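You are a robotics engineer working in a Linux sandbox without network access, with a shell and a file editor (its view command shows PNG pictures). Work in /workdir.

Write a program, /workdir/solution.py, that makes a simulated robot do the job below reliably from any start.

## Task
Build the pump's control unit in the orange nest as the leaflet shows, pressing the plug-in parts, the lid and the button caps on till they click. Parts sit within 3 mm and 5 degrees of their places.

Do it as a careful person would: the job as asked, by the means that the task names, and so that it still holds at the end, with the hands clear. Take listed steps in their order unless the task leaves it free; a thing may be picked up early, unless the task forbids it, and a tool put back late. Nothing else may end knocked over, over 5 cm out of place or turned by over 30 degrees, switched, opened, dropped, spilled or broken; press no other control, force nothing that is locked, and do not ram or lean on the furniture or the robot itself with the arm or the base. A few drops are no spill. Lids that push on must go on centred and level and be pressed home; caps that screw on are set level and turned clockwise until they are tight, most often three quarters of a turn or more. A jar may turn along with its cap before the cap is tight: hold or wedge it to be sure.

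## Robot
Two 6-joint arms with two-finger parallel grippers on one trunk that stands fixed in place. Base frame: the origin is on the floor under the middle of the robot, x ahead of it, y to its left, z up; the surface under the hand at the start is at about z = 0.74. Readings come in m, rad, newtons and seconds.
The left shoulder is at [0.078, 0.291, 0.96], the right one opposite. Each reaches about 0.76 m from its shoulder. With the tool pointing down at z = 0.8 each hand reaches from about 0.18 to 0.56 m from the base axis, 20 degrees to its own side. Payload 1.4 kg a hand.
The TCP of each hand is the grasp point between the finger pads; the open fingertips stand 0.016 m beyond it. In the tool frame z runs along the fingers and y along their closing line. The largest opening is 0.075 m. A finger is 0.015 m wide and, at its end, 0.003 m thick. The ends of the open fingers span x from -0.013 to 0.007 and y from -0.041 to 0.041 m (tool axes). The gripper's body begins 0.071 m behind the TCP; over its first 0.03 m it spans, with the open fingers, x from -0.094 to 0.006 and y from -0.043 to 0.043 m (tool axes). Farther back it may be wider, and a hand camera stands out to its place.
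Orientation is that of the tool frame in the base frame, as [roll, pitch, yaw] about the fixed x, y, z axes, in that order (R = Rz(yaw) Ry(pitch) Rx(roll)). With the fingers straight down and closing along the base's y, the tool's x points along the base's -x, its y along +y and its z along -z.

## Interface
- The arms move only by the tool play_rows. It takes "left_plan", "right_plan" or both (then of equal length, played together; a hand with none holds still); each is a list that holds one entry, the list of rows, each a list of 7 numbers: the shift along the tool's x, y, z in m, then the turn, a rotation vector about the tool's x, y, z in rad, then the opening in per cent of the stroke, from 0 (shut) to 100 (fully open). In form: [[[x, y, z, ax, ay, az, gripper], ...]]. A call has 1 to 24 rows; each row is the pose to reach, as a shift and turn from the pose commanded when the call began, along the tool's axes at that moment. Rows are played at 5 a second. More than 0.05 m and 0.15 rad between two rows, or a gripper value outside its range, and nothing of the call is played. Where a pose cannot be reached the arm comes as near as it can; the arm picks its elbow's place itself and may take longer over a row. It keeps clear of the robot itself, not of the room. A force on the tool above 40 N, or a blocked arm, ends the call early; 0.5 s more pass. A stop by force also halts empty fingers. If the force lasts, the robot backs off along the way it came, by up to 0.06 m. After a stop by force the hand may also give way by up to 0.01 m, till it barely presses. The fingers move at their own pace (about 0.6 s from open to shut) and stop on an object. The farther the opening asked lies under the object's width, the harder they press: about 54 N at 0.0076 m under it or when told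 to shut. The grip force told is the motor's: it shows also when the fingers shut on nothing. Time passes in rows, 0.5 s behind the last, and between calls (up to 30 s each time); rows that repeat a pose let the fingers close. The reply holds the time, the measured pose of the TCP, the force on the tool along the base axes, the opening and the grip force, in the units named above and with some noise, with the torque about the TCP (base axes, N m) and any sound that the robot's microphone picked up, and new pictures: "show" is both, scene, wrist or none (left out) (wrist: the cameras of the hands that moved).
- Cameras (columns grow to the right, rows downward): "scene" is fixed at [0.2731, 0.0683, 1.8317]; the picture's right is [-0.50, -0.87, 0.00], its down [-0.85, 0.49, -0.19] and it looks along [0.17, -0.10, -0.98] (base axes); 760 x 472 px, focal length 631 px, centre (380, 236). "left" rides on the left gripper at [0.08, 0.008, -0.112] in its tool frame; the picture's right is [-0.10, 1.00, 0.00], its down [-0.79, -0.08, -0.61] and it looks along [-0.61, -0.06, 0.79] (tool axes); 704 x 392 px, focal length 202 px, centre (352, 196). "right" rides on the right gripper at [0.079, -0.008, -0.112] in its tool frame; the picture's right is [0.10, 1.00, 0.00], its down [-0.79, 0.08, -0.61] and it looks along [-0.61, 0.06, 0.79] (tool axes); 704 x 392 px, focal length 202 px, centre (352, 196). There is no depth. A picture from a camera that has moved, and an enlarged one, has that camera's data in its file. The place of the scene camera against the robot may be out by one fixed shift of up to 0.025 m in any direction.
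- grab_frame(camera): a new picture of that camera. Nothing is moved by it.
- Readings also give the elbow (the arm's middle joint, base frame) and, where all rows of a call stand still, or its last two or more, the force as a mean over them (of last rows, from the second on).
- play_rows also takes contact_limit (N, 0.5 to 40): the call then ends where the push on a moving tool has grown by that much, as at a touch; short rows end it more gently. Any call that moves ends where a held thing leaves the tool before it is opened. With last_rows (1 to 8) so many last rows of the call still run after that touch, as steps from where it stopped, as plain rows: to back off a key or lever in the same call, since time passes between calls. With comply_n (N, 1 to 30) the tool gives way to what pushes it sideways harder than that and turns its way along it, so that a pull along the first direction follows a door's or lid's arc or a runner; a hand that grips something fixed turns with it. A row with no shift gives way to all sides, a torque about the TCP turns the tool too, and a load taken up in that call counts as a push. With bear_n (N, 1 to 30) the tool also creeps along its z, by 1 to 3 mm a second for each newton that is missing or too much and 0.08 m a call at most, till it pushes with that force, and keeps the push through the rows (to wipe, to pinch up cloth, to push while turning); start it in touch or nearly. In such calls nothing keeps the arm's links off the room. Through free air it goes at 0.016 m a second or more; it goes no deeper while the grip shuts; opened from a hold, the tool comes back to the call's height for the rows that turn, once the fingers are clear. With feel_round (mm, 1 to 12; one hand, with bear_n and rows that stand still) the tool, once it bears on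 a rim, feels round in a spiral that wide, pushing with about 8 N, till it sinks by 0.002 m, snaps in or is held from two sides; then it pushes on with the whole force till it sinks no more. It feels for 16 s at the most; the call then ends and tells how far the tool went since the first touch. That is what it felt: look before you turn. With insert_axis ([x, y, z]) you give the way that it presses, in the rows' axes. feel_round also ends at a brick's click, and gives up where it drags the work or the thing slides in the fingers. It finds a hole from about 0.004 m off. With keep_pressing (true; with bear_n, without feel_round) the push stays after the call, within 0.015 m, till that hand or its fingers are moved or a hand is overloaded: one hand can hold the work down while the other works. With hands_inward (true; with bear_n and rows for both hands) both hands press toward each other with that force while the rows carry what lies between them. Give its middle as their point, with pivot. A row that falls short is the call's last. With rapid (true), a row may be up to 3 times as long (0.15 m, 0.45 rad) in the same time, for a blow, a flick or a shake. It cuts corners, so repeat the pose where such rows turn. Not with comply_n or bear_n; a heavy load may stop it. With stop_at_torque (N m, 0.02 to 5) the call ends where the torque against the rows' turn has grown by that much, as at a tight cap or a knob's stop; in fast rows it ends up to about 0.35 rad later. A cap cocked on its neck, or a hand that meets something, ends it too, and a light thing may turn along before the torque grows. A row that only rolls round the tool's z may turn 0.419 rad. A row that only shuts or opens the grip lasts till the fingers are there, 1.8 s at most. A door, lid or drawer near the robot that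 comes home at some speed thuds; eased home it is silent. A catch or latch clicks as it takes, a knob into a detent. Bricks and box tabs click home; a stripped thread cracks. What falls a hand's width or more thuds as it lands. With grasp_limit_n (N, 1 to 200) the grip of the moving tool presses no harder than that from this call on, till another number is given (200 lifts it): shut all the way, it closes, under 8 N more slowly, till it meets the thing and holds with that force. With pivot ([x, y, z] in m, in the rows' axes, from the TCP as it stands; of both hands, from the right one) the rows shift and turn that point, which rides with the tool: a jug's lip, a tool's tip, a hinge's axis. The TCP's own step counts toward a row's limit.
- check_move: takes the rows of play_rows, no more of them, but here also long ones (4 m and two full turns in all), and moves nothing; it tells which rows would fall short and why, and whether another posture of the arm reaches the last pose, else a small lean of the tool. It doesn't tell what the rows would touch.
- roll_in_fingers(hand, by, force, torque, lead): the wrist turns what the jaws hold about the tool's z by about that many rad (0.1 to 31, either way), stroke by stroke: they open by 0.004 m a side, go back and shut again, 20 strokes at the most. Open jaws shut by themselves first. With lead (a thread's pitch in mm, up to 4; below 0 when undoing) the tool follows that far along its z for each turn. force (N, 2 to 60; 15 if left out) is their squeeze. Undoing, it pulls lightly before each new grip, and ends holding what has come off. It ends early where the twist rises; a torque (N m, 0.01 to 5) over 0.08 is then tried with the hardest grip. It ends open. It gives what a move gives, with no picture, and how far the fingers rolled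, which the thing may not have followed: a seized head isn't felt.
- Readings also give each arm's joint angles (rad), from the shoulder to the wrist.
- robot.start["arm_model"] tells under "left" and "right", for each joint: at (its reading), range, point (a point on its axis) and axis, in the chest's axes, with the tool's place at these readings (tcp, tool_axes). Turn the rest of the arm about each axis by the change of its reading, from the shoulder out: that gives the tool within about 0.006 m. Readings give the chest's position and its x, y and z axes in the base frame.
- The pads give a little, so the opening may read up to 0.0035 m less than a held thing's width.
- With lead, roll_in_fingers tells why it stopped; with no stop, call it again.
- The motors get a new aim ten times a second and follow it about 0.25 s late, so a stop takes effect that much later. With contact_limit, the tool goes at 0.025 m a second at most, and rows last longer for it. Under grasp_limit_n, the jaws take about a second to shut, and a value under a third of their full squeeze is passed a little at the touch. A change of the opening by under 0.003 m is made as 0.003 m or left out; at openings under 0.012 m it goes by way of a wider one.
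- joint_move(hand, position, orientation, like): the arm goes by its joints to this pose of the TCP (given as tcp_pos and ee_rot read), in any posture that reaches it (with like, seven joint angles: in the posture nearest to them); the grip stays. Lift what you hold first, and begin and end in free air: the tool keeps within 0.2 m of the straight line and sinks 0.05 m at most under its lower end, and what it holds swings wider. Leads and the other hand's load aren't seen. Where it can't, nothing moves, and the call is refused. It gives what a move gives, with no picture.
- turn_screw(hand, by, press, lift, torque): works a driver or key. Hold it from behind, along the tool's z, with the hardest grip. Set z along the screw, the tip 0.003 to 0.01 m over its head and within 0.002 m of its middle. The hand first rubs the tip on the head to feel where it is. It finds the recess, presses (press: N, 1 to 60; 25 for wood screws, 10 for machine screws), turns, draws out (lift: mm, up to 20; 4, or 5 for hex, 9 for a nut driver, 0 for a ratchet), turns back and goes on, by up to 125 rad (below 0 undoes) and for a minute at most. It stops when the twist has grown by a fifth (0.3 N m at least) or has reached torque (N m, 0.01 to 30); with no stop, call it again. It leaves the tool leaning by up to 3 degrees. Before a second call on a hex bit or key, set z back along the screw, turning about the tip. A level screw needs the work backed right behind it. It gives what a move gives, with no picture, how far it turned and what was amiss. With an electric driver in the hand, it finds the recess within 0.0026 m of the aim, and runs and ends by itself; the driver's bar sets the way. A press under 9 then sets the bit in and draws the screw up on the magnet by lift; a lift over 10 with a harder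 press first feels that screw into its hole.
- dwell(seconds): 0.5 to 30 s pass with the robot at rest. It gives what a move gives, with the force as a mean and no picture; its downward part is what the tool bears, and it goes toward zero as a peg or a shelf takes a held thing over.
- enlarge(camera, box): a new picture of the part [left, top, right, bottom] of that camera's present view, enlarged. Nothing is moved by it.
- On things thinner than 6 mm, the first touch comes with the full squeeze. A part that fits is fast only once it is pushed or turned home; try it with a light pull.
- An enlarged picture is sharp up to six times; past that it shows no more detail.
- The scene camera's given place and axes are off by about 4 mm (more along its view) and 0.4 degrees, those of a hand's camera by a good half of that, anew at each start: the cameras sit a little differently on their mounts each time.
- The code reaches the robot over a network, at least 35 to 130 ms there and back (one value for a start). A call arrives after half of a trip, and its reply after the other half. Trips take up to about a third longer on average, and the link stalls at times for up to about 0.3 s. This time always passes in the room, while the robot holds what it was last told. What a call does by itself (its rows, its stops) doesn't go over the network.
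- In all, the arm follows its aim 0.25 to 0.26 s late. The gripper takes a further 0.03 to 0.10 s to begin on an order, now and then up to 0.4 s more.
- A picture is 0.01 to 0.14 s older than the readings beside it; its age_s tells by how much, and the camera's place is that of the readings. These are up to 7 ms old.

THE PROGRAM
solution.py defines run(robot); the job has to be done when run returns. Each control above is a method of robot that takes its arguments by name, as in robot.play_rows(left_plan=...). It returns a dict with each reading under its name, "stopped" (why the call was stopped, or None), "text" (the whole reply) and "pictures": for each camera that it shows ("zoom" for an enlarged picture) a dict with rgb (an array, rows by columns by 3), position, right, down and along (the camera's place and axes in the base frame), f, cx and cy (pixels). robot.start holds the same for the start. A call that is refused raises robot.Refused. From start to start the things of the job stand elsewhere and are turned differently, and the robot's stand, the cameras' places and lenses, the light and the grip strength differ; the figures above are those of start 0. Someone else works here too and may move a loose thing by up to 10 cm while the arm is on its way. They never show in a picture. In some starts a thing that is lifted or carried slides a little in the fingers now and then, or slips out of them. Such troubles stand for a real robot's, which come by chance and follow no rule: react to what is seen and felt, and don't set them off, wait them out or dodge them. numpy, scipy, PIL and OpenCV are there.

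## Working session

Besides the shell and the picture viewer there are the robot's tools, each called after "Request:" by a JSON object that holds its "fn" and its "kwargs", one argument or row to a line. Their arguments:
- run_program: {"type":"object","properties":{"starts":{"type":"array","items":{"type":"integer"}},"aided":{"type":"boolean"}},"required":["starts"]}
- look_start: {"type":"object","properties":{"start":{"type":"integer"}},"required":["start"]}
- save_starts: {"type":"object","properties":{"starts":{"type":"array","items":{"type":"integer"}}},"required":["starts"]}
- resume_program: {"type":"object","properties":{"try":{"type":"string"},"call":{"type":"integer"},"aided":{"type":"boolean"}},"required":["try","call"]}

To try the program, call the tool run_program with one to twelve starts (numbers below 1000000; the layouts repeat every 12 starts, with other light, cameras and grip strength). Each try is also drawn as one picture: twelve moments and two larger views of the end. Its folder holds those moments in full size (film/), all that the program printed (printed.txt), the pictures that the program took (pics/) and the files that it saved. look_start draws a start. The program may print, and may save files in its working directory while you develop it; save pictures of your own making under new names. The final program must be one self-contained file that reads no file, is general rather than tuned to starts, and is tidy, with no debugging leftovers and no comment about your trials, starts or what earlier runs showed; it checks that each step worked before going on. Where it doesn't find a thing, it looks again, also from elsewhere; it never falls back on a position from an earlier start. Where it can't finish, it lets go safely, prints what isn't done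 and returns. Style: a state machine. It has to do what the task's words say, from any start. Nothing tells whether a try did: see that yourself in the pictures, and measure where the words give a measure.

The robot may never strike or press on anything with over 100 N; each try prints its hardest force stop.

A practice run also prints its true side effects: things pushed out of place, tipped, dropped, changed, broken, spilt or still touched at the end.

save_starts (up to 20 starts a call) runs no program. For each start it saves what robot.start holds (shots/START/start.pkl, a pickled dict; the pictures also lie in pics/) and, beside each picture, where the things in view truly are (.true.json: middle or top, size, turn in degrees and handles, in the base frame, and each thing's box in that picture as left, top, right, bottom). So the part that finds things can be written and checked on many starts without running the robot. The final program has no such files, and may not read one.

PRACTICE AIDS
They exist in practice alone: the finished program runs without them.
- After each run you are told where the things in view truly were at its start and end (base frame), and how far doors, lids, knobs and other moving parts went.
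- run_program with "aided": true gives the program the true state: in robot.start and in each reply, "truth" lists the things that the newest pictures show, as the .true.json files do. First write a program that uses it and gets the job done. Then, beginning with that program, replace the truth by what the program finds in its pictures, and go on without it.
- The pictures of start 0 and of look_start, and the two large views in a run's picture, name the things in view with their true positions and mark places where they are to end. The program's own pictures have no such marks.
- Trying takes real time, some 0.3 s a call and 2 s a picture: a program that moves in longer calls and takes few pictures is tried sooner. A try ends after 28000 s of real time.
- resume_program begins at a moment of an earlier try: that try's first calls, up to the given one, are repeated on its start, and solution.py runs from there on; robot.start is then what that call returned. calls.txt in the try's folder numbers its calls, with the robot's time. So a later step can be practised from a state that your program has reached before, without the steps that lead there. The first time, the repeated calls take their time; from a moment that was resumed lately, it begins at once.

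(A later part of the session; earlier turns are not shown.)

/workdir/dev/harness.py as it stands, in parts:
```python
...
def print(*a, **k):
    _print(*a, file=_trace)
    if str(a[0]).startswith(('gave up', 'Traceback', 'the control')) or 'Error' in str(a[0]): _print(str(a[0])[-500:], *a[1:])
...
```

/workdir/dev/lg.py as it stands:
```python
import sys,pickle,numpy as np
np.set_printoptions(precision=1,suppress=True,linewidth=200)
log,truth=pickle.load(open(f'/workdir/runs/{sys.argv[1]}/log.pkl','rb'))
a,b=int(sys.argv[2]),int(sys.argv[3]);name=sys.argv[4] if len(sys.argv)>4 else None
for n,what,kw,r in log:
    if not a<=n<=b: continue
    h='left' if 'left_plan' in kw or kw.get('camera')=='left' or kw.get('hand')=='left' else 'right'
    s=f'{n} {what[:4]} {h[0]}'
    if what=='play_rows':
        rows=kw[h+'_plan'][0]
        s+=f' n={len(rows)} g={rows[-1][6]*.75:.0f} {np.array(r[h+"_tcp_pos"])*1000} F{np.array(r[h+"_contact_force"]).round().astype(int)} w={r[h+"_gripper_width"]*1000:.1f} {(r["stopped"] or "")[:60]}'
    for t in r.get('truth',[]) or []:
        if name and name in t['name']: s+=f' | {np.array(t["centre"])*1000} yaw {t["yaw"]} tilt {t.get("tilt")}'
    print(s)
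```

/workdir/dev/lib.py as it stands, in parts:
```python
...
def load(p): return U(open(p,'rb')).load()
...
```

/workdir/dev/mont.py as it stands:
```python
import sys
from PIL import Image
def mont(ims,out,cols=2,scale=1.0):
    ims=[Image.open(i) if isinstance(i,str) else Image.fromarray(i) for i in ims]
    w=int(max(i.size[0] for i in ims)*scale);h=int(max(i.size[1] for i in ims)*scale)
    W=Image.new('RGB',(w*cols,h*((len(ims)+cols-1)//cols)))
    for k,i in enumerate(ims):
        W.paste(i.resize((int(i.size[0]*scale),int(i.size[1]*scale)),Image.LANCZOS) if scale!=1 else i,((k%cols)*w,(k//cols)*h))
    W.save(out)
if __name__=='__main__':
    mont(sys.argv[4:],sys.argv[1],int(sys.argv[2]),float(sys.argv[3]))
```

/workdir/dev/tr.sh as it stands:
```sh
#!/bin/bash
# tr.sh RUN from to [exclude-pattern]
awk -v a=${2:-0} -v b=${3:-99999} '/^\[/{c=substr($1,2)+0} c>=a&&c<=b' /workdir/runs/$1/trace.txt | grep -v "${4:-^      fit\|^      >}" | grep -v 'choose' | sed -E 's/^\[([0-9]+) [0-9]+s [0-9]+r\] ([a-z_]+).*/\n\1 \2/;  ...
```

```bash
cd /workdir; for r in "340 346" "366 371" "385 390" "420 425" "455 460" "473 483"; do python3 dev/lg.py 022_start15 $r capac | grep -v 'enla' | cut -c1-110; echo; done
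```

```text
340 play l n=7 g=0 [494.   47.9 806.8] F[ 1 -1  0] w=18.7  | [493.  56. 786.] yaw -177.0 tilt 1
342 play l n=7 g=0 [492.9  49.4 799. ] F[0 0 3] w=18.7  | [492.  57. 781.] yaw -177.0 tilt 0
343 play l n=5 g=0 [492.9  50.1 798.4] F[0 0 3] w=18.7  | [492.  57. 780.] yaw -177.0 tilt 0
345 play l n=5 g=0 [492.3  48.8 799.3] F[0 0 1] w=18.7  | [492.  57. 780.] yaw -177.0 tilt 0
346 play l n=6 g=0 [490.   50.4 805.5] F[ 0  0 -1] w=18.7  | [489.  58. 785.] yaw -177.0 tilt 1

366 play l n=7 g=0 [494.4  48.7 805.5] F[0 1 0] w=18.7  | [494.  56. 784.] yaw -165.0 tilt 1
368 play l n=7 g=0 [492.2  48.8 798.9] F[-2  1  3] w=18.7  | [492.  56. 780.] yaw -165.0 tilt 0
369 play l n=5 g=0 [492.4  48.6 798.4] F[1 0 4] w=18.7  | [492.  56. 780.] yaw -165.0 tilt 0
371 play l n=5 g=0 [492.4  48.8 799.7] F[0 0 1] w=18.7  | [492.  56. 780.] yaw -165.0 tilt 0

385 play l n=7 g=0 [494.3  47.9 806.2] F[-1  0  0] w=18.7  | [494.  56. 785.] yaw -156.0 tilt 1
387 play l n=7 g=0 [492.9  48.6 799.8] F[-1  0  3] w=18.7  | [493.  56. 780.] yaw -156.0 tilt 0
388 play l n=5 g=0 [493.5  49.7 798.6] F[1 0 6] w=18.7  | [493.  56. 779.] yaw -156.0 tilt 0
390 play l n=5 g=0 [493.   49.  799.7] F[-1  0  2] w=18.7  | [493.  56. 779.] yaw -156.0 tilt 0

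420 play l n=7 g=0 [495.4  47.9 807.7] F[0 0 0] w=18.7  | [495.  56. 786.] yaw -144.0 tilt 0
422 play l n=7 g=0 [493.1  48.8 799.7] F[-1  1  3] w=18.7  | [493.  56. 780.] yaw -144.0 tilt 1
423 play l n=5 g=0 [493.3  49.8 799.4] F[1 0 4] w=18.7  | [493.  56. 780.] yaw -144.0 tilt 1
425 play l n=5 g=0 [493.9  49.3 800.8] F[2 0 1] w=18.7  | [493.  56. 780.] yaw -144.0 tilt 1

455 play l n=7 g=0 [492.8  47.8 806.8] F[1 0 0] w=18.7  | [492.  55. 785.] yaw -145.0 tilt 0
457 play l n=7 g=0 [492.6  48.2 799.7] F[-1  1  4] w=18.7  | [493.  56. 780.] yaw -145.0 tilt 0
458 play l n=5 g=0 [492.4  48.4 798.9] F[1 0 6] w=18.7  | [493.  56. 780.] yaw -148.0 tilt 1
460 play l n=5 g=0 [492.6  47.8 800.1] F[ 0 -1  3] w=18.7  | [493.  56. 780.] yaw -148.0 tilt 1

473 play l n=7 g=0 [495.4  48.2 807.1] F[0 1 1] w=18.7  | [495.  56. 786.] yaw -155.0 tilt 1
475 play l n=7 g=0 [494.2  48.4 798.7] F[-2  1  4] w=18.7  | [494.  57. 780.] yaw -155.0 tilt 2
476 play l n=5 g=0 [494.7  48.7 798.1] F[0 0 6] w=18.7  | [494.  57. 780.] yaw -155.0 tilt 2
478 play l n=7 g=0 [494.6  49.4 795.6] F[ 0  0 10] w=18.7  | [494.  57. 779.] yaw -155.0 tilt 2
479 play l n=7 g=0 [494.   50.4 789.3] F[ 0  0 13] w=18.7  | [494.  57. 774.] yaw -155.0 tilt 2
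480 play l n=8 g=0 [494.7  48.7 793.3] F[-2  2  1] w=18.7  | [494.  57. 774.] yaw -155.0 tilt 2
481 play l n=4 g=29 [496.4  48.3 793. ] F[1 0 1] w=28.6  | [494.  57. 774.] yaw -155.0 tilt 2
482 play l n=12 g=29 [498.7  49.3 813.3] F[ 1  0 -1] w=28.6  | [494.  57. 774.] yaw -155.0 tilt 2
483 play l n=9 g=29 [500.4  51.1 826.7] F[0 0 0] w=28.6  | [494.  57. 774.] yaw -155.0 tilt 2
```

```bash
cd /workdir; W=250 dev/tr.sh 022_start18 86 760 '^      fit' | cut -c1-260 | head -70
```

```text
|93 carry, 96 align; off [7.9 -13.9 0.6] [-5.1 -4.1 -0.1] gap 49.1; off [0.8 -2.4 -0.0] [-0.5 -0.3 -0.0] gap 1.7; off [0.3 0.1 0.0] [-0.0 -0.4 -0.1] gap 6.6
120 insert; lowered [-1.2 -1.4 1.1] [-0.2 -0.4 0.1]; 5 N [1.3 0.1 -1.8] [-0.1 -0.7 -0.1]; seen [0.3 -0.2 -0.0] [0.0 0.3 -0.1]
123 press, 127 check|case: check [0.3 -0.1 0.1] [0.2 0.3 -0.1] 0.7
129 plan; left w=60 [628 173 760] tilt 35 q [-11 65 58 26 -13 -23] -> bench up=1.0 [332 140 760] tilt 35 q [-38 21 144 -12 23 31]
129 pick, 139 carry, 142 set_down, 149 plan; right w=60 [333 141 761] tilt 25 q [61 59 67 40 -21 -62] -> SEAT [520 -5 773] tilt 25 q [30 65 51 49 23 55]
149 pick, 153 lost, 155 look, 157 plan; right w=60 [333 144 761] tilt 25 q [62 59 66 41 -21 -62] -> SEAT [520 -5 773] tilt 25 q [30 65 51 49 23 55]
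157 pick, 177 carry, 180 replan; right w=60 [334 144 761] tilt 25 q [61 59 65 41 -20 -61] -> bench up=1.0 [334 140 761] tilt 25 q [61 58 67 40 -20 -62]
180 carry, 182 set_down, 189 plan; right w=60 [332 138 761] tilt 25 q [61 58 69 39 -20 -61] -> SEAT [520 -5 773] tilt 25 q [30 65 51 49 23 55]
189 pick, 210 carry, 213 replan; right w=60 [330 137 758] tilt 25 q [61 57 70 38 -20 -61] -> bench up=1.0 [331 140 758] tilt 25 q [62 58 69 38 -20 -62]
213 carry, 215 set_down, 222 plan; right w=60 [334 140 761] tilt 25 q [61 58 67 40 -20 -61] -> SEAT [520 -5 773] tilt 25 q [30 65 51 49 23 55]
222 pick, 238 carry, 241 replan; right w=60 [335 140 762] tilt 25 q [61 58 67 40 -20 -61] -> SEAT [521 -4 773] tilt 25 q [30 66 49 50 23 55]
241 put_aside, 243 set_down, 251 look, 253 plan; right w=60 [478 -531 761] tilt 25 q [-27 51 82 33 -21 -63] -> SEAT [520 -5 773] tilt 25 q [30 65 51 49 23 55]
253 pick, 261 carry, 265 replan; right w=60 [478 -530 760] tilt 25 q [-27 50 83 33 -20 -62] -> bench up=1.0 [332 140 760] tilt 25 q [61 58 68 39 -20 -62]
265 carry, 267 set_down, 274 plan; right w=60 [331 140 761] tilt 25 q [62 58 68 40 -21 -62] -> SEAT [520 -5 773] tilt 25 q [30 65 51 49 23 55]
274 pick, 283 carry, 286 replan; right w=60 [330 140 765] tilt 24 q [61 58 67 41 -19 -61] -> bench up=1.0 [332 140 765] tilt 24 q [61 58 66 41 -19 -61]
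286 carry, 288 set_down, 296 plan; right w=60 [333 140 761] tilt 25 q [62 58 68 40 -21 -62] -> SEAT [520 -5 773] tilt 25 q [30 65 51 49 23 55]
296 pick, 306 carry, 309 replan; right w=60 [332 140 760] tilt 25 q [62 58 68 40 -21 -62] -> SEAT [520 -5 772] tilt 25 q [30 65 51 49 23 55]
309 put_aside, 311 set_down, 318 look, 320 plan; right w=60 [480 -532 761] tilt 25 q [-27 51 81 34 -21 -63] -> SEAT [520 -5 773] tilt 25 q [30 65 51 49 23 55]
320 pick, 328 carry, 332 replan; right w=60 [480 -532 762] tilt 25 q [-27 51 81 34 -21 -63] -> bench up=1.0 [334 140 762] tilt 25 q [61 58 67 40 -20 -62]
332 carry, 334 set_down, 343 plan; right w=60 [332 140 761] tilt 25 q [62 58 67 40 -21 -62] -> SEAT [520 -5 773] tilt 25 q [30 65 51 49 23 55]
343 pick, 353 carry, 356 replan; right w=60 [333 140 761] tilt 25 q [61 58 68 40 -20 -62] -> bench up=1.0 [334 140 761] tilt 25 q [61 58 68 40 -20 -62]
356 carry, 358 set_down, 366 plan; right w=60 [334 141 761] tilt 25 q [61 58 67 40 -20 -61] -> SEAT [520 -5 773] tilt 25 q [30 65 51 49 23 55]
366 pick, 378 carry, 381 replan; right w=60 [334 140 760] tilt 25 q [61 58 68 39 -20 -61] -> SEAT [521 -4 772] tilt 25 q [30 66 49 50 23 55]
381 put_aside, 383 set_down, 390 look, 392 plan; right w=60 [483 -531 761] tilt 25 q [-27 51 81 34 -21 -63] -> SEAT [520 -5 773] tilt 25 q [30 65 51 49 23 55]
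392 pick, 400 carry, 404 replan; right w=60 [482 -531 761] tilt 25 q [-27 51 81 34 -21 -63] -> bench up=1.0 [333 140 761] tilt 25 q [61 58 68 40 -21 -62]
404 carry, 406 set_down, 413 plan; right w=60 [332 140 761] tilt 25 q [61 58 68 40 -21 -62] -> SEAT [520 -5 773] tilt 25 q [30 65 51 49 23 55]
413 pick, 421 carry, 424 replan; right w=60 [333 140 762] tilt 25 q [61 58 68 40 -20 -62] -> bench up=1.0 [334 140 762] tilt 25 q [61 58 68 40 -20 -62]
424 carry, 426 set_down, 434 plan; right w=60 [334 139 761] tilt 25 q [61 58 68 40 -21 -61] -> SEAT [520 -5 773] tilt 25 q [30 65 51 49 23 55]
434 pick, 442 carry, 445 replan; right w=60 [336 139 761] tilt 25 q [61 58 67 40 -20 -61] -> SEAT [520 -3 772] tilt 25 q [30 65 50 49 23 55]
445 put_aside, 447 set_down, 454 look, 456 plan; right w=60 [480 -530 761] tilt 25 q [-27 51 81 34 -21 -64] -> SEAT [520 -5 773] tilt 25 q [30 65 51 49 23 55]
456 pick, 466 carry, 470 align; off [-9.3 10.7 0.3] [4.4 1.7 -0.7] gap 35.6; off [1.1 -0.8 0.0] [-0.3 -0.4 -0.1] gap 5.2; off [0.1 -1.0 0.0] [-0.2 -0.3 -0.1] gap 5.9; off [0.7 -0.4 0.0] [-0.1 -0.5 -0.0] gap 6.3
497 insert; lowered [0.2 1.7 -0.6] [0.5 -0.2 0.0]; 5 N [0.1 2.3 -1.7] [0.4 -0.1 0.3]; seen [0.5 0.3 -0.2] [0.4 -0.4 -0.0]
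500 press, 504 check|heat sink: check [0.1 0.3 -0.1] [0.1 -0.6 -0.3] 0.8
506 plan; left w=20 [423 305 761] tilt 10 q [2 37 108 37 13 90] -> bench up=1.0 [340 178 761] tilt 10 q [-25 28 123 21 0 -15]
506 pick, 510 lost, 512 look, 514 plan; left w=20 [420 360 761] tilt 10 q [10 37 107 36 13 80] -> bench up=1.0 [340 178 761] tilt 10 q [-25 28 123 21 0 -15]
514 pick, 523 carry, 526 set_down, 533 plan; right w=25 [342 172 770] tilt 20 q [60 64 54 40 -2 -12] -> SEAT [508 -60 787] tilt 20 q [29 52 73 36 -8 -30]
533 pick, 543 carry, 546 align; off [7.6 -13.3 0.3] [-4.2 -2.2 -0.0] gap 36.8; off [0.5 0.7 0.0] [0.1 0.2 -0.1] gap 6.9
557 insert; lowered [0.3 -1.6 0.6] [-0.4 0.0 -0.0]; 5 N [-0.1 -2.1 -0.3] [-0.4 0.0 0.1]; seen [0.3 -0.4 0.5] [0.0 -0.0 -0.2]
560 press, 564 check|board: check [0.3 -0.4 0.7] [-0.0 0.1 -0.0] 0.5
566 plan; right w=30 [399 -212 759] tilt 0 q [19 38 108 33 1 47] -> bench up=0.0 [331 58 759] tilt 0 q [59 53 79 47 1 69]
566 pick, 575 carry, 578 set_down, 585 plan; left w=20 [331 60 761] tilt -40 q [-22 60 84 60 -32 55] -> bench up=1.0 [333 70 757] tilt 50 q [-25 35 123 13 -47 -76]
585 pick, 596 carry, 600 set_down, 607 plan; right w=20 [329 63 771] tilt -0 q [48 51 80 48 1 -81] -> SEAT [491 -93 789] tilt 0 q [20 55 67 56 1 -83]
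607 pick, 617 carry, 620 align; off [-2.2 -13.5 0.5] [-5.0 1. -0.0] gap 44.5; off [0.6 -0.0 0.0] [0.0 -0.4 -0.] gap 6.0; off [-0.3 0.2 0.] [0.2 -0.5 -0.] gap 5.0
627 insert; lowered [-1.3 -0.0 4.1] [0.2 -0.4 0.1]; 5 N [-1.4 -0.1 3.3] [0.1 -0.7 0.2]; seen [-0.7 -0. 5.6] [0.8 0.6 -0.]
632 align; off [-0.4 -3.7 -0.0] [-0.5 0.2 -0.] gap 3.5; off [-1.6 0.0 -0.] [-0.3 -0.1 -0.] gap 6.3; off [1.0 0.2 0.0] [0.3 -0.6 0.0] gap 5.0; off [1.2 0.1 0.0] [0.5 -0.5 0.] gap 4.5; off [-0.8 0.7 0.] [0.4 -0.0 -0.] gap 4.6; off [-0.5 0.0 -0.] [0.2 0
662 insert; lowered [-1.1 -0.4 4.5] [0.2 0.0 0.1]; 5 N [-0.1 -0.8 3.9] [0.1 0.0 0.0]; seen [-1.1 -0.1 6.7] [0.3 1.3 -0.]
667 align; off [-0.6 -6.1 -0.0] [-1. 0.4 -0.] gap 3.6; off [-0.5 0.3 0.0] [-0.1 0.1 -0.0] gap 5.5; off [-0.3 0.6 0.0] [-0.2 0.1 -0.0] gap 5.2
674 insert; lowered [0.2 -0.1 4.1] [-0.4 0.2 0.0]; 5 N [0.3 -0.6 3.3] [-0.6 0.0 0.1]; seen [-0.8 -0.1 5.9] [-0.5 1.3 0.0]
679 align; off [-0.8 -6.6 -0.0] [-1.6 0.5 0.] gap 3.6; off [-1.2 -0.2 0.0] [-0.9 -0.1 -0.] gap 6.9; off [0.0 0.7 0.0] [0.3 -0.4 0.] gap 4.3; off [-0.0 0.3 0.] [0.1 -0.2 -0.] gap 4.3
711 insert; lowered [1.6 -0.9 3.8] [-0.3 -0.1 -0.0]; 5 N [0.0 -1.2 3.1] [-0.3 -0.3 0.2]; seen [-0.6 -0.0 5.5] [-0.0 0.5 0.]
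716 align; off [0.6 -4.8 -0.0] [-1.5 -0.1 -0.] gap 3.7; off [-1.6 -0.1 -0.] [-0.3 0.1 -0.0] gap 5.9; off [0.8 0.5 0.0] [-0.4 -0.1 -0.] gap 6.4; off [-0.5 0.1 0.] [-0.5 -0.2 -0.] gap 5.8
735 insert; lowered [-0.5 -0.5 5.0] [-0.5 -0.4 0.1]; 5 N [1.1 -0.4 4.3] [-0.5 -0.7 0.0]; seen [-0.9 -0.1 6.1] [-0.4 0.4 0.]
740 align; off [1.4 -6.1 -0.0] [-2.0 -0.5 -0.0] gap 4.3; off [-1.1 -0.3 -0.0] [0.2 -0.1 -0.] gap 4.1; off [0.3 0.4 0.0] [-0.0 -0.0 -0.0] gap 5.2
749 insert; lowered [0.0 -0.7 4.1] [-0.2 -0.2 0.0]; 5 N [1.6 -0.6 3.1] [-0.3 -0.4 0.0]; seen [-0.7 -0.1 5.7] [-0.5 0.1 0.]
754 align; off [-0.5 -4.8 -0.0] [-2.1 -0.5 -0.0] gap 5.0; off [-0.7 0.2 -0.] [-0.3 -0.3 -0.] gap 3.8; off [0.1 0.5 0.0] [-0.0 -0.7 0.] gap 6.8|
```

```bash
cd /workdir; grep -n 'force on the tool\|left the tool\|snap' runs/022_start18/trace.txt runs/022_start20/trace.txt | cut -c1-130; W=200 dev/tr.sh 022_start20 86 2300 '^      fit\|off \|lowered\|5 N' | grep -v 'align$' | sed -E 's/ q \[[^]]*\]//g; s/insert; seen (\[[^]]*\]) \[[^]]*\]/ins \1/g; s/[0-9]+ align, //g' | tr '\n' ' ' | fold -w 3000 | cut -c1-3000 | head -3
```

```text
runs/022_start18/trace.txt:618:      > 1213 stopped in row 9 (left hand): the force on the tool passed its limit at 40 N (the read
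runs/022_start18/trace.txt:619:move interrupted: stopped in row 9 (left hand): the force on the tool passed its limit at 40 N (the
runs/022_start18/trace.txt:667:      > 1286 stopped in row 13 (left hand): the force on the tool passed its limit at 46 N (the rea
runs/022_start18/trace.txt:668:move interrupted: stopped in row 13 (left hand): the force on the tool passed its limit at 46 N (th
runs/022_start20/trace.txt:233:      > 429 heard: snap
runs/022_start20/trace.txt:695:      > 1523 stopped in row 5 (left hand): the force on the tool passed its limit at 40 N (the read
runs/022_start20/trace.txt:696:move interrupted: stopped in row 5 (left hand): the force on the tool passed its limit at 40 N (the
runs/022_start20/trace.txt:728:      > 1587 heard: snap
runs/022_start20/trace.txt:785:      > 1749 heard: snap
runs/022_start20/trace.txt:834:      > 1897 heard: snap
|88 look, 93 look, 98 look, 100 look, 102 look_for_top, 108 look, 110 look, 112 look_for_top, 114 look, 116 look, 118 look, 122 look_for_top, 125 lost, 127 look, 129 look, 131 look_for_top, 135 fetch, 154 pick, 158 plan; left w=3 [440 336 769] tilt -0 -> bench up=1.0 [321 315 769] tilt 0 158 pick, 166 carry, 169 set_down, 177 plan; left w=3 [419 301 771] tilt -10 -> SEAT [520 42 779] tilt -10 177 pick, 187 carry, 191 replan; left w=3 [420 301 770] tilt -10 -> bench up=1.0 [422 299 770] tilt -10 191 carry, 195 set_down, 202 plan; left w=3 [421 297 771] tilt -10 -> SEAT [520 42 779] tilt -10 202 pick, 211 carry, 223 ins [-0.3 -0.7 -1.1] 226 press, 230 check|case: check [0.3 -0.6 0.2] [0.3 0.4 0.1] 0.5 232 look, 237 look, 241 plan; left w=14 [533 433 779] tilt 20 -> SEAT [565 102 791] tilt 20 241 pick, 252 carry, 293 ins [0.2 1.5 2.1] 296 press, 299 check|heat sink: check [0.2 0.1 0.3] [-0.2 -0.5 0.2] 0.5 301 plan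; left w=20 [655 216 770] tilt 35 -> bench up=1.0 [377 291 770] tilt 35 301 pick, 313 carry, 316 set_down, 323 plan; left w=20 [380 299 773] tilt -20 -> SEAT [563 40 789] tilt -20 323 pick, 333 carry, 343 ins [0.2 -0.1 1.4] 346 press, 350 check|board: check [0.1 -0.3 0.6] [-0.7 0.0 -0.0] 0.4 352 plan; right w=30 [395 -112 759] tilt -0 -> bench up=0.0 [298 50 759] tilt 0 352 pick, 367 carry, 370 set_down, 377 plan; right w=20 [298 33 756] tilt 50 -> SEAT [538 9 791] tilt -40 377 pick, 385 carry, 424 ins [1.8 -0.6 3.9] 427 press; pressed 10; > 429 heard: snap; pressed 15 True 433 check|capacitor: check [0.3 -0.0 -0.8] [0.9 1.5 0.] 0.7 True 435 plan; right w=22 [405 -25 761] tilt -35 -> bench up=1.0 [361 289 760] tilt 55 435 pick, 446 carry, 449 replan; right w=22 [405 -25 763] tilt -29 -> bench up=0.0 [345 -6 763] tilt -29 449 carry, 451 set_down, 458 plan; right w=22 [347 -2 761] tilt -40 -> bench up=1.0 [365 287 756] tilt 50 458 pick, 467 carry, 470 replan; right w=22 [346 -2 764] tilt -34 -> bench up=0.0 [341 -3 764] tilt -34 470 carry, 472 set_down, 479 plan; right w=22 [343 -2 761] tilt -40 -> bench up=1.0 [365 287 756] tilt 50 479 pick, 487 carry, 490 set_down, 497 plan; left w=13 [370 302 769] tilt -10 -> SEAT [537 62 788] tilt -10 497 pick, 502 plan; left w=13 [366 295 769] tilt -10 -> SEAT [537 62 788] tilt -10 502 pick, 514 carry, 524 ins [0.6 -0.2 6.7] 563 ins [0.8 -0.3 7.6] 606 ins [0.6 -0.2 6.6] 635 ins [1.0 2.3 7.7] 686 ins [0.7 -0.3 6.8] 696 ins [0.7 -0.3 6.8] 723 ins [0.8 -0.3 6.9] 755 ins [-0.4 2.1 6.9] 785 ins [0.9 -0.4 7.8] 825 ins [0.4 -0.1 5.9] 838 ins [0.8 -0.1 7.3] 895 ins [0.3 0.5 5.4] 924 ins [0.5 -0.2 6.0] 970 ins [0.6 -0.3 6.7] 986 ins [-0.2 2.6 7.5] 1023 ins [0.6 -0.3 6.5] 1035 ins [0.6 -0.3 6.6] 1063 ins [1.0 -0.3 8.1] 1116 ins [0.6 -0.1 6.5] 1158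 ins [0.6 -0.4 6.4] 1180 ins [0.5 -0.3 6.0] 1248 ins [0.6 -0.5 6.8] 1253 align|gave up: too many attempts for the relay 1253 put_aside, 1255 set_down|not done (too many attempts for the relay): relay, fuse carrier, display, lid, red cap, yellow cap, first white cap, secon
d white cap 1264 plan; right w=24 [479 -460 757] tilt 50 -> bench up=1.0 [333 9 761] tilt -40 1264 pick, 1273 carry, 1276 set_down, 1283 plan; right w=24 [344 -3 767] tilt 35 -> SEAT [576 4 786] tilt 35 1283 pick, 1291 carry, 1352 ins [-0.4 -1.8 -0.7] 1355 press; pressed 10; pressed 15; > 1358 stopped in row 10 (right hand): the arm was blocked; pressed 20; > 1359 stopped in row 24 (right hand): the arm was blocked; pressed 25 1363 check|fuse carrier: check [0.2 0.0 0.4] [-0.6 -0.6 0.8] 0.4 1365 push_home; pressed 12; pressed 20; > 1391 stopped in row 12 (right hand): the arm was blocked (hand on something outside); pressed 27; > 1392 stopped in row 24 (right hand): the arm was blocked ( 1395 check|fuse carrier: check [0.1 -0.5 -0.3] [0.1 0.2 -0.2] 0.4 1397 push_home; pressed 12; > 1415 stopped in row 15 (right hand): the arm was blocked (hand on something outside); pressed 20; > 1416 stopped in row 24 (right hand): the arm was blocked (hand on some 1420 check|fuse carrier: check [0.0 -0.3 -0.5] [-0.1 0.1 -0.2] 0.5 1422 plan, 1422 fetch, 1422 pick, 1436 carry, 1436 put_aside, 1438 set_down, 1448 look, 1450 plan; right w=40 [465 -473 760] tilt -28 -> bench up=1.0 [340 -8 771] tilt 50 q [36 1450 pick, 1465 carry, 1468 set_down, 1478 plan; left w=40 [336 16 769] tilt 30 -> SEAT [584 52 787] tilt 30 1478 pick, 1482 plan; left w=40 [337 10 769] tilt 30 -> SEAT [584 52 787] tilt 30 1482 pick, 1496 carry, 1499 align; > 1523 stopped in row 5 (left hand): the force on the tool passed its limit at 40 N (the readings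 are from after the stop)|move interrupted: stopped in row 5 (left h 1523 recover, 1524 carry, 1526 replan; left w=40 [338 14 761] tilt 45 -> bench up=1.0 [365 318 761] tilt 45 1526 carry, 1528 set_down, 1543 plan; left w=40 [366 313 769] tilt 30 -> SEAT [584 52 787] tilt 30 1543 pick, 1552 carry, 1581 ins [-0.0 -2. 0.7] 1584 press; pressed 10; pressed 15; > 1587 heard: snap; pressed 20 True 1591 check|display: check [-0.1 0.4 0.3] [0.6 0.1 -0.0] 0.6 True 1593 plan; right w=30 [586 -175 795] tilt 20 -> bench up=1.0 [318 -8 795] tilt 20 1593 pick, 1597 plan; right w=30 [587 -168 795] tilt 20 -> bench up=1.0 [318 -8 795] tilt 20 1597 pick, 1619 carry, 1622 set_down, 1632 plan; left w=48 [329 -6 794] tilt 30 -> SEAT [590 52 816] tilt 30 1632 pick, 1637 plan; left w=48 [331 -11 794] tilt 30 -> SEAT [590 52 816] tilt 30 1637 pick, 1659 lost, 1662 plan; left w=48 [305 7 794] tilt 30 -> SEAT [590 52 816] tilt 30 1662 pick, 1683 carry, 1744 ins [-0.9 -1.0 0.5] 1747 press; pressed 10; > 1749 heard: snap; pressed 15 True 1752 check|lid: check [0.5 -0.2 -1.6] [-0.5 -0.1 0.2] 0.7 True 1754 plan; right w=16 [455 -353 758] tilt 0 -> bench up=1.0 [343 0 758] tilt 0 1754 pick, 1770 carry, 1773 set_down, 1782 plan; left w=16 [337 2 760] tilt -10 -> SEAT [550 92 817] tilt -10 1782 pick, 1787 lost, 1789 look, 1791 plan; left w=16 [332 -8 760] tilt -10 -> SEAT [550 92 817] tilt -10 1791 pick, 1812 carry, 1892 ins [-1.9 0.6 -2.1] 1895 press; pressed 10; > 1897 heard
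: snap; pressed 15 True 1900 check|red cap: check [0.2 -0.0 1.3] [0.3 0.8 0.] 0.6 True 1902 look, 1902 survey, 1915 look, 1917 look, 1919 look, 1921 plan, 1921 fetch, 1921 pick, 1937 carry, 1937 put_aside, 1939 set_down, 1946 look, 1948 plan; right w=16 [466 -404 758] tilt 0 q [-14 53 7 1948 pick, 1962 carry, 1965 set_down, 1975 plan; left w=16 [338 1 760] tilt -15 -> SEAT [550 63 817] tilt -15 1975 pick, 1980 lost, 1982 look, 1982 survey, 1997 look, 1999 look, 2001 look, 2003 look_for_top, 2005 plan; left w=16 [336 -7 760] tilt -15 -> SEAT [550 63 817] tilt -15 q [-1 2005 pick, 2027 lost, 2029 look, 2031 plan, 2031 fetch, 2031 pick, 2035 plan, 2035 fetch, 2035 pick, 2039 plan, 2039 fetch, 2039 pick, 2062 lost, 2064 look, 2066 plan, 2066 fetch, 2066 pick, 2083 carr 2117 plan, 2117 fetch, 2117 pick, 2119 plan, 2119 fetch, 2119 pick, 2128 carry, 2128 put_aside, 2130 set_down, 2148 look, 2151 look_for_top, 2154 plan, 2154 fetch, 2154 pick, 2176 carry, 2176 put_asid 
```

```bash
cd /workdir; python3 dev/lg.py 022_start20 1350 1364 fuse | grep -v 'enla' | cut -c1-130; python3 dev/lg.py 022_start20 1388 1395 fuse | grep -v 'enla' | cut -c1-130; python3 dev/lg.py 022_start20 1580 1591 display | grep -v 'enla' | cut -c1-130;  python3 dev/lg.py 022_start20 1743 1752 lid | grep -v 'enla' | cut -c1-130; python3 dev/lg.py 022_start20 1891 1900 red | grep -v 'enla' | cut -c1-130; python3 dev/lg.py 022_start20 1519 1524 display | cut -c1-130
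```

```text
1350 play r n=7 g=0 [572.   15.1 806.3] F[-1  0  0] w=22.7  | [581.   5. 778.] yaw 91.0 tilt 180
1351 play r n=7 g=0 [573.   14.3 808.5] F[ 0  0 -1] w=22.7  | [581.   5. 780.] yaw 91.0 tilt 179
1353 play r n=7 g=0 [572.4  13.4 801.2] F[-2 -1  2] w=22.7  | [581.   4. 775.] yaw 90.0 tilt 180
1354 play r n=8 g=0 [571.6  13.6 794.3] F[ 0 -1  3] w=22.7  | [581.   4. 769.] yaw 90.0 tilt 180
1356 play r n=11 g=0 [570.8  13.6 792. ] F[ 0  1 10] w=22.7  | [581.   4. 768.] yaw 90.0 tilt 179
1357 play r n=10 g=0 [568.9  13.4 789.4] F[ 0  1 16] w=22.7  | [581.   4. 768.] yaw 90.0 tilt 179
1358 play r n=10 g=0 [572.9  14.6 795.2] F[ 1 -1  2] w=22.7 stopped in row 10 (right hand): the arm was blocked; the com | [582.  
1359 play r n=24 g=0 [573.2  14.9 795.5] F[ 0 -1  1] w=22.7 stopped in row 24 (right hand): the arm was blocked; the com | [583.  
1360 play r n=4 g=0 [573.2  15.5 795.5] F[0 1 1] w=22.7  | [583.   5. 769.] yaw 91.0 tilt 178
1361 play r n=4 g=33 [570.4  14.7 793.4] F[0 0 0] w=32.8  | [583.   5. 768.] yaw 90.0 tilt 180
1362 play r n=7 g=33 [565.   14.  805.8] F[2 1 0] w=32.8  | [582.   4. 768.] yaw 90.0 tilt 180
1363 play r n=6 g=33 [559.6  11.5 819.5] F[ 0  0 -2] w=32.8  | [582.   4. 768.] yaw 90.0 tilt 180
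1364 play r n=4 g=75 [560.2  12.5 823.2] F[0 1 1] w=74.5  | [582.   4. 768.] yaw 90.0 tilt 180
1388 play r n=7 g=0 [581.   14.1 808.9] F[0 0 0] w=0.0  | [583.   4. 768.] yaw 90.0 tilt 180
1389 play r n=16 g=0 [577.2  12.7 799.6] F[-1 -1  8] w=0.0  | [583.   4. 768.] yaw 90.0 tilt 180
1390 play r n=14 g=0 [574.4  12.8 795. ] F[ 0  0 19] w=0.0  | [583.   4. 768.] yaw 90.0 tilt 180
1391 play r n=12 g=0 [577.7  13.3 802.3] F[-2 -2  1] w=0.0 stopped in row 12 (right hand): the arm was blocked (hand on | [583.   
1392 play r n=24 g=0 [578.1  13.5 802.8] F[-2 -2  5] w=0.0 stopped in row 24 (right hand): the arm was blocked (hand on | [583.   
1393 play r n=4 g=0 [578.6  13.1 803.9] F[-2 -1  1] w=0.0  | [583.   4. 768.] yaw 90.0 tilt 180
1394 play r n=8 g=0 [581.4  14.4 825.3] F[ 3  2 -1] w=0.0  | [583.   4. 768.] yaw 90.0 tilt 180
1395 play r n=6 g=0 [583.9  15.2 839.1] F[0 0 0] w=0.0  | [583.   4. 768.] yaw 90.0 tilt 180
1580 play l n=7 g=0 [586.1  47.8 803. ] F[-2  2  0] w=38.9  | [600.  51. 788.] yaw -90.0 tilt 1
1582 play l n=7 g=0 [585.9  48.5 792.4] F[0 0 2] w=38.9  | [599.  51. 778.] yaw -90.0 tilt 1
1583 play l n=7 g=0 [584.7  47.3 791.2] F[-1  0  5] w=38.9  | [599.  51. 777.] yaw -90.0 tilt 1
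1585 play l n=9 g=0 [583.9  46.8 789.4] F[-1  1  8] w=38.9  | [599.  51. 777.] yaw -90.0 tilt 2
1586 play l n=9 g=0 [582.9  47.5 787.6] F[-2  1 13] w=38.9  | [600.  51. 777.] yaw -90.0 tilt 2
1587 play l n=9 g=0 [581.7  46.3 785.7] F[-2  1 18] w=38.9  | [600.  51. 776.] yaw -90.0 tilt 3
1588 play l n=14 g=0 [585.6  45.6 792.3] F[-3  1  0] w=38.9  | [600.  51. 777.] yaw -90.0 tilt 3
1589 play l n=4 g=49 [583.6  46.8 789.1] F[2 0 0] w=49.0  | [599.  51. 776.] yaw -90.0 tilt 0
1590 play l n=7 g=49 [587.5  45.1 822.5] F[-1  0  0] w=49.0  | [599.  51. 776.] yaw -90.0 tilt 0
1591 play l n=6 g=49 [585.9  46.4 826.7] F[ 2 -1  1] w=49.0  | [599.  51. 776.] yaw -90.0 tilt 0
1743 play l n=7 g=0 [588.8  46.8 832. ] F[0 0 0] w=47.0  | [580.  48. 799.] yaw -90.0 tilt 3
1745 play l n=7 g=0 [586.5  47.9 820.2] F[-2  1  1] w=47.0  | [578.  49. 788.] yaw -90.0 tilt 2
1746 play l n=7 g=0 [585.8  47.  819.4] F[ 1 -1  4] w=47.0  | [578.  49. 787.] yaw -90.0 tilt 2
1748 play l n=9 g=0 [585.2  47.2 816.7] F[0 0 8] w=47.0  | [578.  50. 786.] yaw -90.0 tilt 1
1749 play l n=9 g=0 [585.8  47.3 813.5] F[ 0  0 13] w=47.0  | [578.  49. 785.] yaw -90.0 tilt 0
1750 play l n=11 g=0 [588.   47.4 817.4] F[0 0 1] w=47.0  | [579.  49. 785.] yaw -90.0 tilt 0
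1751 play l n=4 g=57 [588.   47.7 817.4] F[-1  0  1] w=56.8  | [579.  49. 785.] yaw -90.0 tilt 0
1752 play l n=7 g=57 [587.1  48.9 837.3] F[ 0  1 -2] w=57.1  | [579.  49. 785.] yaw -90.0 tilt 0
1891 play l n=7 g=0 [550.6  90.9 831.3] F[ 2 -1  0] w=14.8  | [551.  93. 818.] yaw 168.0 tilt 0
1893 play l n=7 g=0 [549.4  90.  822.1] F[-1  2  2] w=14.8  | [550.  93. 810.] yaw 168.0 tilt 1
1894 play l n=6 g=0 [548.9  92.5 817.6] F[0 0 2] w=14.8  | [549.  95. 805.] yaw 168.0 tilt 1
1896 play l n=8 g=0 [548.8  92.7 815.7] F[0 0 7] w=14.8  | [550.  95. 805.] yaw 168.0 tilt 2
1897 play l n=8 g=0 [548.4  92.3 813.5] F[-2  0 13] w=14.8  | [550.  95. 804.] yaw 168.0 tilt 2
1898 play l n=9 g=0 [550.1  91.3 817.4] F[-2  1 -1] w=14.8  | [551.  95. 805.] yaw 168.0 tilt 2
1899 play l n=4 g=25 [550.3  91.6 817.4] F[-2  1  0] w=24.9  | [550.  95. 804.] yaw 168.0 tilt 0
1900 play l n=11 g=25 [552.1  91.9 846. ] F[ 2 -1  0] w=24.9  | [550.  95. 804.] yaw 167.0 tilt 0
1519 play l n=7 g=0 [557.2  63.6 803.1] F[-16   7  15] w=38.9  | [572.  67. 792.] yaw -93.0 tilt 12
1520 play l n=7 g=0 [558.   63.4 803.2] F[-18   8  17] w=38.9  | [572.  66. 792.] yaw -93.0 tilt 12
1521 play l n=7 g=0 [558.3  63.2 802.9] F[-22   9  21] w=38.9  | [572.  66. 792.] yaw -93.0 tilt 12
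1522 play l n=7 g=0 [559.1  63.  802.9] F[-25  11  20] w=38.9  | [572.  66. 792.] yaw -93.0 tilt 12
1523 play l n=7 g=0 [553.7  66.9 804.5] F[ 0 -1  0] w=38.9 stopped in row 5 (left hand): the force on the tool passed i | [569.  6
1524 play l n=10 g=0 [600.9  37.  850.9] F[-2  0  0] w=38.9  | [617.  37. 841.] yaw -93.0 tilt 23
```

```bash
cd /workdir/dev; python3 lib.py 022_start20 1351r 1364r 1421r 1500 1592r 1901r
```

```text
Traceback (most recent call last):
  File "/workdir/dev/lib.py", line 39, in <module>
    else: ims.append(overlay(fitfile(r,a.rstrip('r')),a.endswith('r')))
                             ~~~~~~~^^^^^^^^^^^^^^^^^
  File "/workdir/dev/lib.py", line 15, in fitfile
    def fitfile(r,c): return glob.glob(f'{rundir(r)}/fit_{int(c):04d}_*.pkl')[0]
                             ~~~~~~~~~~~~~~~~~~~~~~~~~~~~~~~~~~~~~~~~~~~~~~~~^^^
IndexError: list index out of range
```

```bash
cd /workdir; cat > dev/ins.py <<'EOF'
# ins.py RUN name: truth just before each insert and after its presses
import sys,pickle,re,numpy as np
np.set_printoptions(precision=1,suppress=True,linewidth=200)
run,name=sys.argv[1:3]
log,truth=pickle.load(open(f'/workdir/runs/{run}/log.pkl','rb'));L={l[0]:l for l in log}
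def at(n):
    for k in range(n,n-4,-1):
        for t in L[k][3].get('truth',[]) or []:
            if name in t['name']: return f"{(np.array(t['centre'])*1000).round().astype(int)} y{t['yaw']:.0f} t{t.get('tilt')}"
for line in open(f'/workdir/runs/{run}/trace.txt'):
    m=re.match(r'\[(\d+) .*\] insert (.*)',line)
    if m and name in m.group(2): n=int(m.group(1));print(n,at(n),'|',at(n+1),'|',at(n+2))
EOF
python3 dev/ins.py 022_start20 relay; python3 dev/lg.py 022_start20 1244 1244 board;  cd dev; ls ../runs/022_start20 | grep 'fit_\(05[12]\|13[4-6]\|150\|01[01]\)' | tr '\n' ' '
```

```text
524 [537  64 780] y-90 t1 | [536  63 778] y-90 t0 | [536  63 777] y-90 t0
563 [537  63 782] y-90 t1 | [536  63 778] y-90 t1 | [536  63 777] y-90 t1
606 [539  63 783] y-91 t1 | [537  63 777] y-91 t0 | [537  63 777] y-90 t0
635 [541  62 784] y-90 t1 | [539  63 778] y-90 t1 | [539  63 778] y-90 t1
686 [536  63 781] y-90 t2 | [536  63 778] y-90 t1 | [536  63 777] y-90 t1
696 [539  64 784] y-90 t1 | [537  64 778] y-90 t1 | [537  64 777] y-90 t1
723 [538  63 782] y-90 t1 | [537  63 778] y-90 t1 | [537  63 777] y-90 t1
755 [540  63 781] y-91 t1 | [539  64 778] y-91 t1 | [539  64 778] y-91 t1
785 [537  61 784] y-90 t1 | [536  63 778] y-90 t0 | [536  63 777] y-90 t0
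825 [540  61 782] y-91 t1 | [537  63 777] y-91 t1 | [537  63 777] y-91 t1
838 [538  63 785] y-91 t1 | [537  64 778] y-91 t1 | [537  64 778] y-91 t1
895 [540  62 785] y-89 t1 | [538  63 778] y-89 t1 | [537  63 777] y-88 t1
924 [539  62 784] y-90 t1 | [537  63 778] y-90 t1 | [537  63 777] y-90 t1
970 [538  63 783] y-90 t1 | [536  63 778] y-90 t1 | [536  63 777] y-90 t1
986 [540  63 784] y-90 t1 | [539  64 778] y-90 t1 | [539  64 778] y-90 t1
1023 [538  64 785] y-91 t2 | [537  64 778] y-91 t2 | [537  64 777] y-91 t2
1035 [539  65 782] y-91 t1 | [537  65 777] y-91 t1 | [537  64 777] y-91 t1
1063 [538  62 781] y-91 t2 | [536  63 777] y-91 t1 | [536  63 777] y-91 t1
1116 [537  64 781] y-87 t1 | [536  63 778] y-87 t1 | [536  63 777] y-87 t1
1158 [537  62 781] y-89 t1 | [536  63 777] y-89 t1 | [536  63 777] y-89 t1
1180 [539  62 780] y-89 t1 | [536  63 777] y-89 t1 | [536  63 777] y-89 t1
1248 [536  66 780] y-90 t2 | [536  65 777] y-90 t2 | [536  65 776] y-90 t2
1244 play l n=7 g=0 [535.   60.4 801.3] F[ 2 -1  0] w=11.8  | [569.  40. 771.] yaw -90.0 tilt 0
fit_0100_look.pkl fit_0102_look.pkl fit_0104_look_for_top.pkl fit_0108_look_for_top.pkl fit_0110_look.pkl fit_0112_look.pkl fit_0114_look_for_top.pkl fit_0116_look.pkl fit_0118_look.pkl fit_0517_carry.pkl fit_0518_align.pkl fit_0524_align.pkl fit_0527_insert.pkl fit_1352_align.pkl fit_1355_insert.pkl fit_1365_check.pkl fit_1368_push_home.pkl fit_1500_align.pkl 
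```

```bash
cd /workdir/dev; python3 lib.py 022_start20 524 527 524r 527r 1352r 1365r
```

```text
(no output)
```

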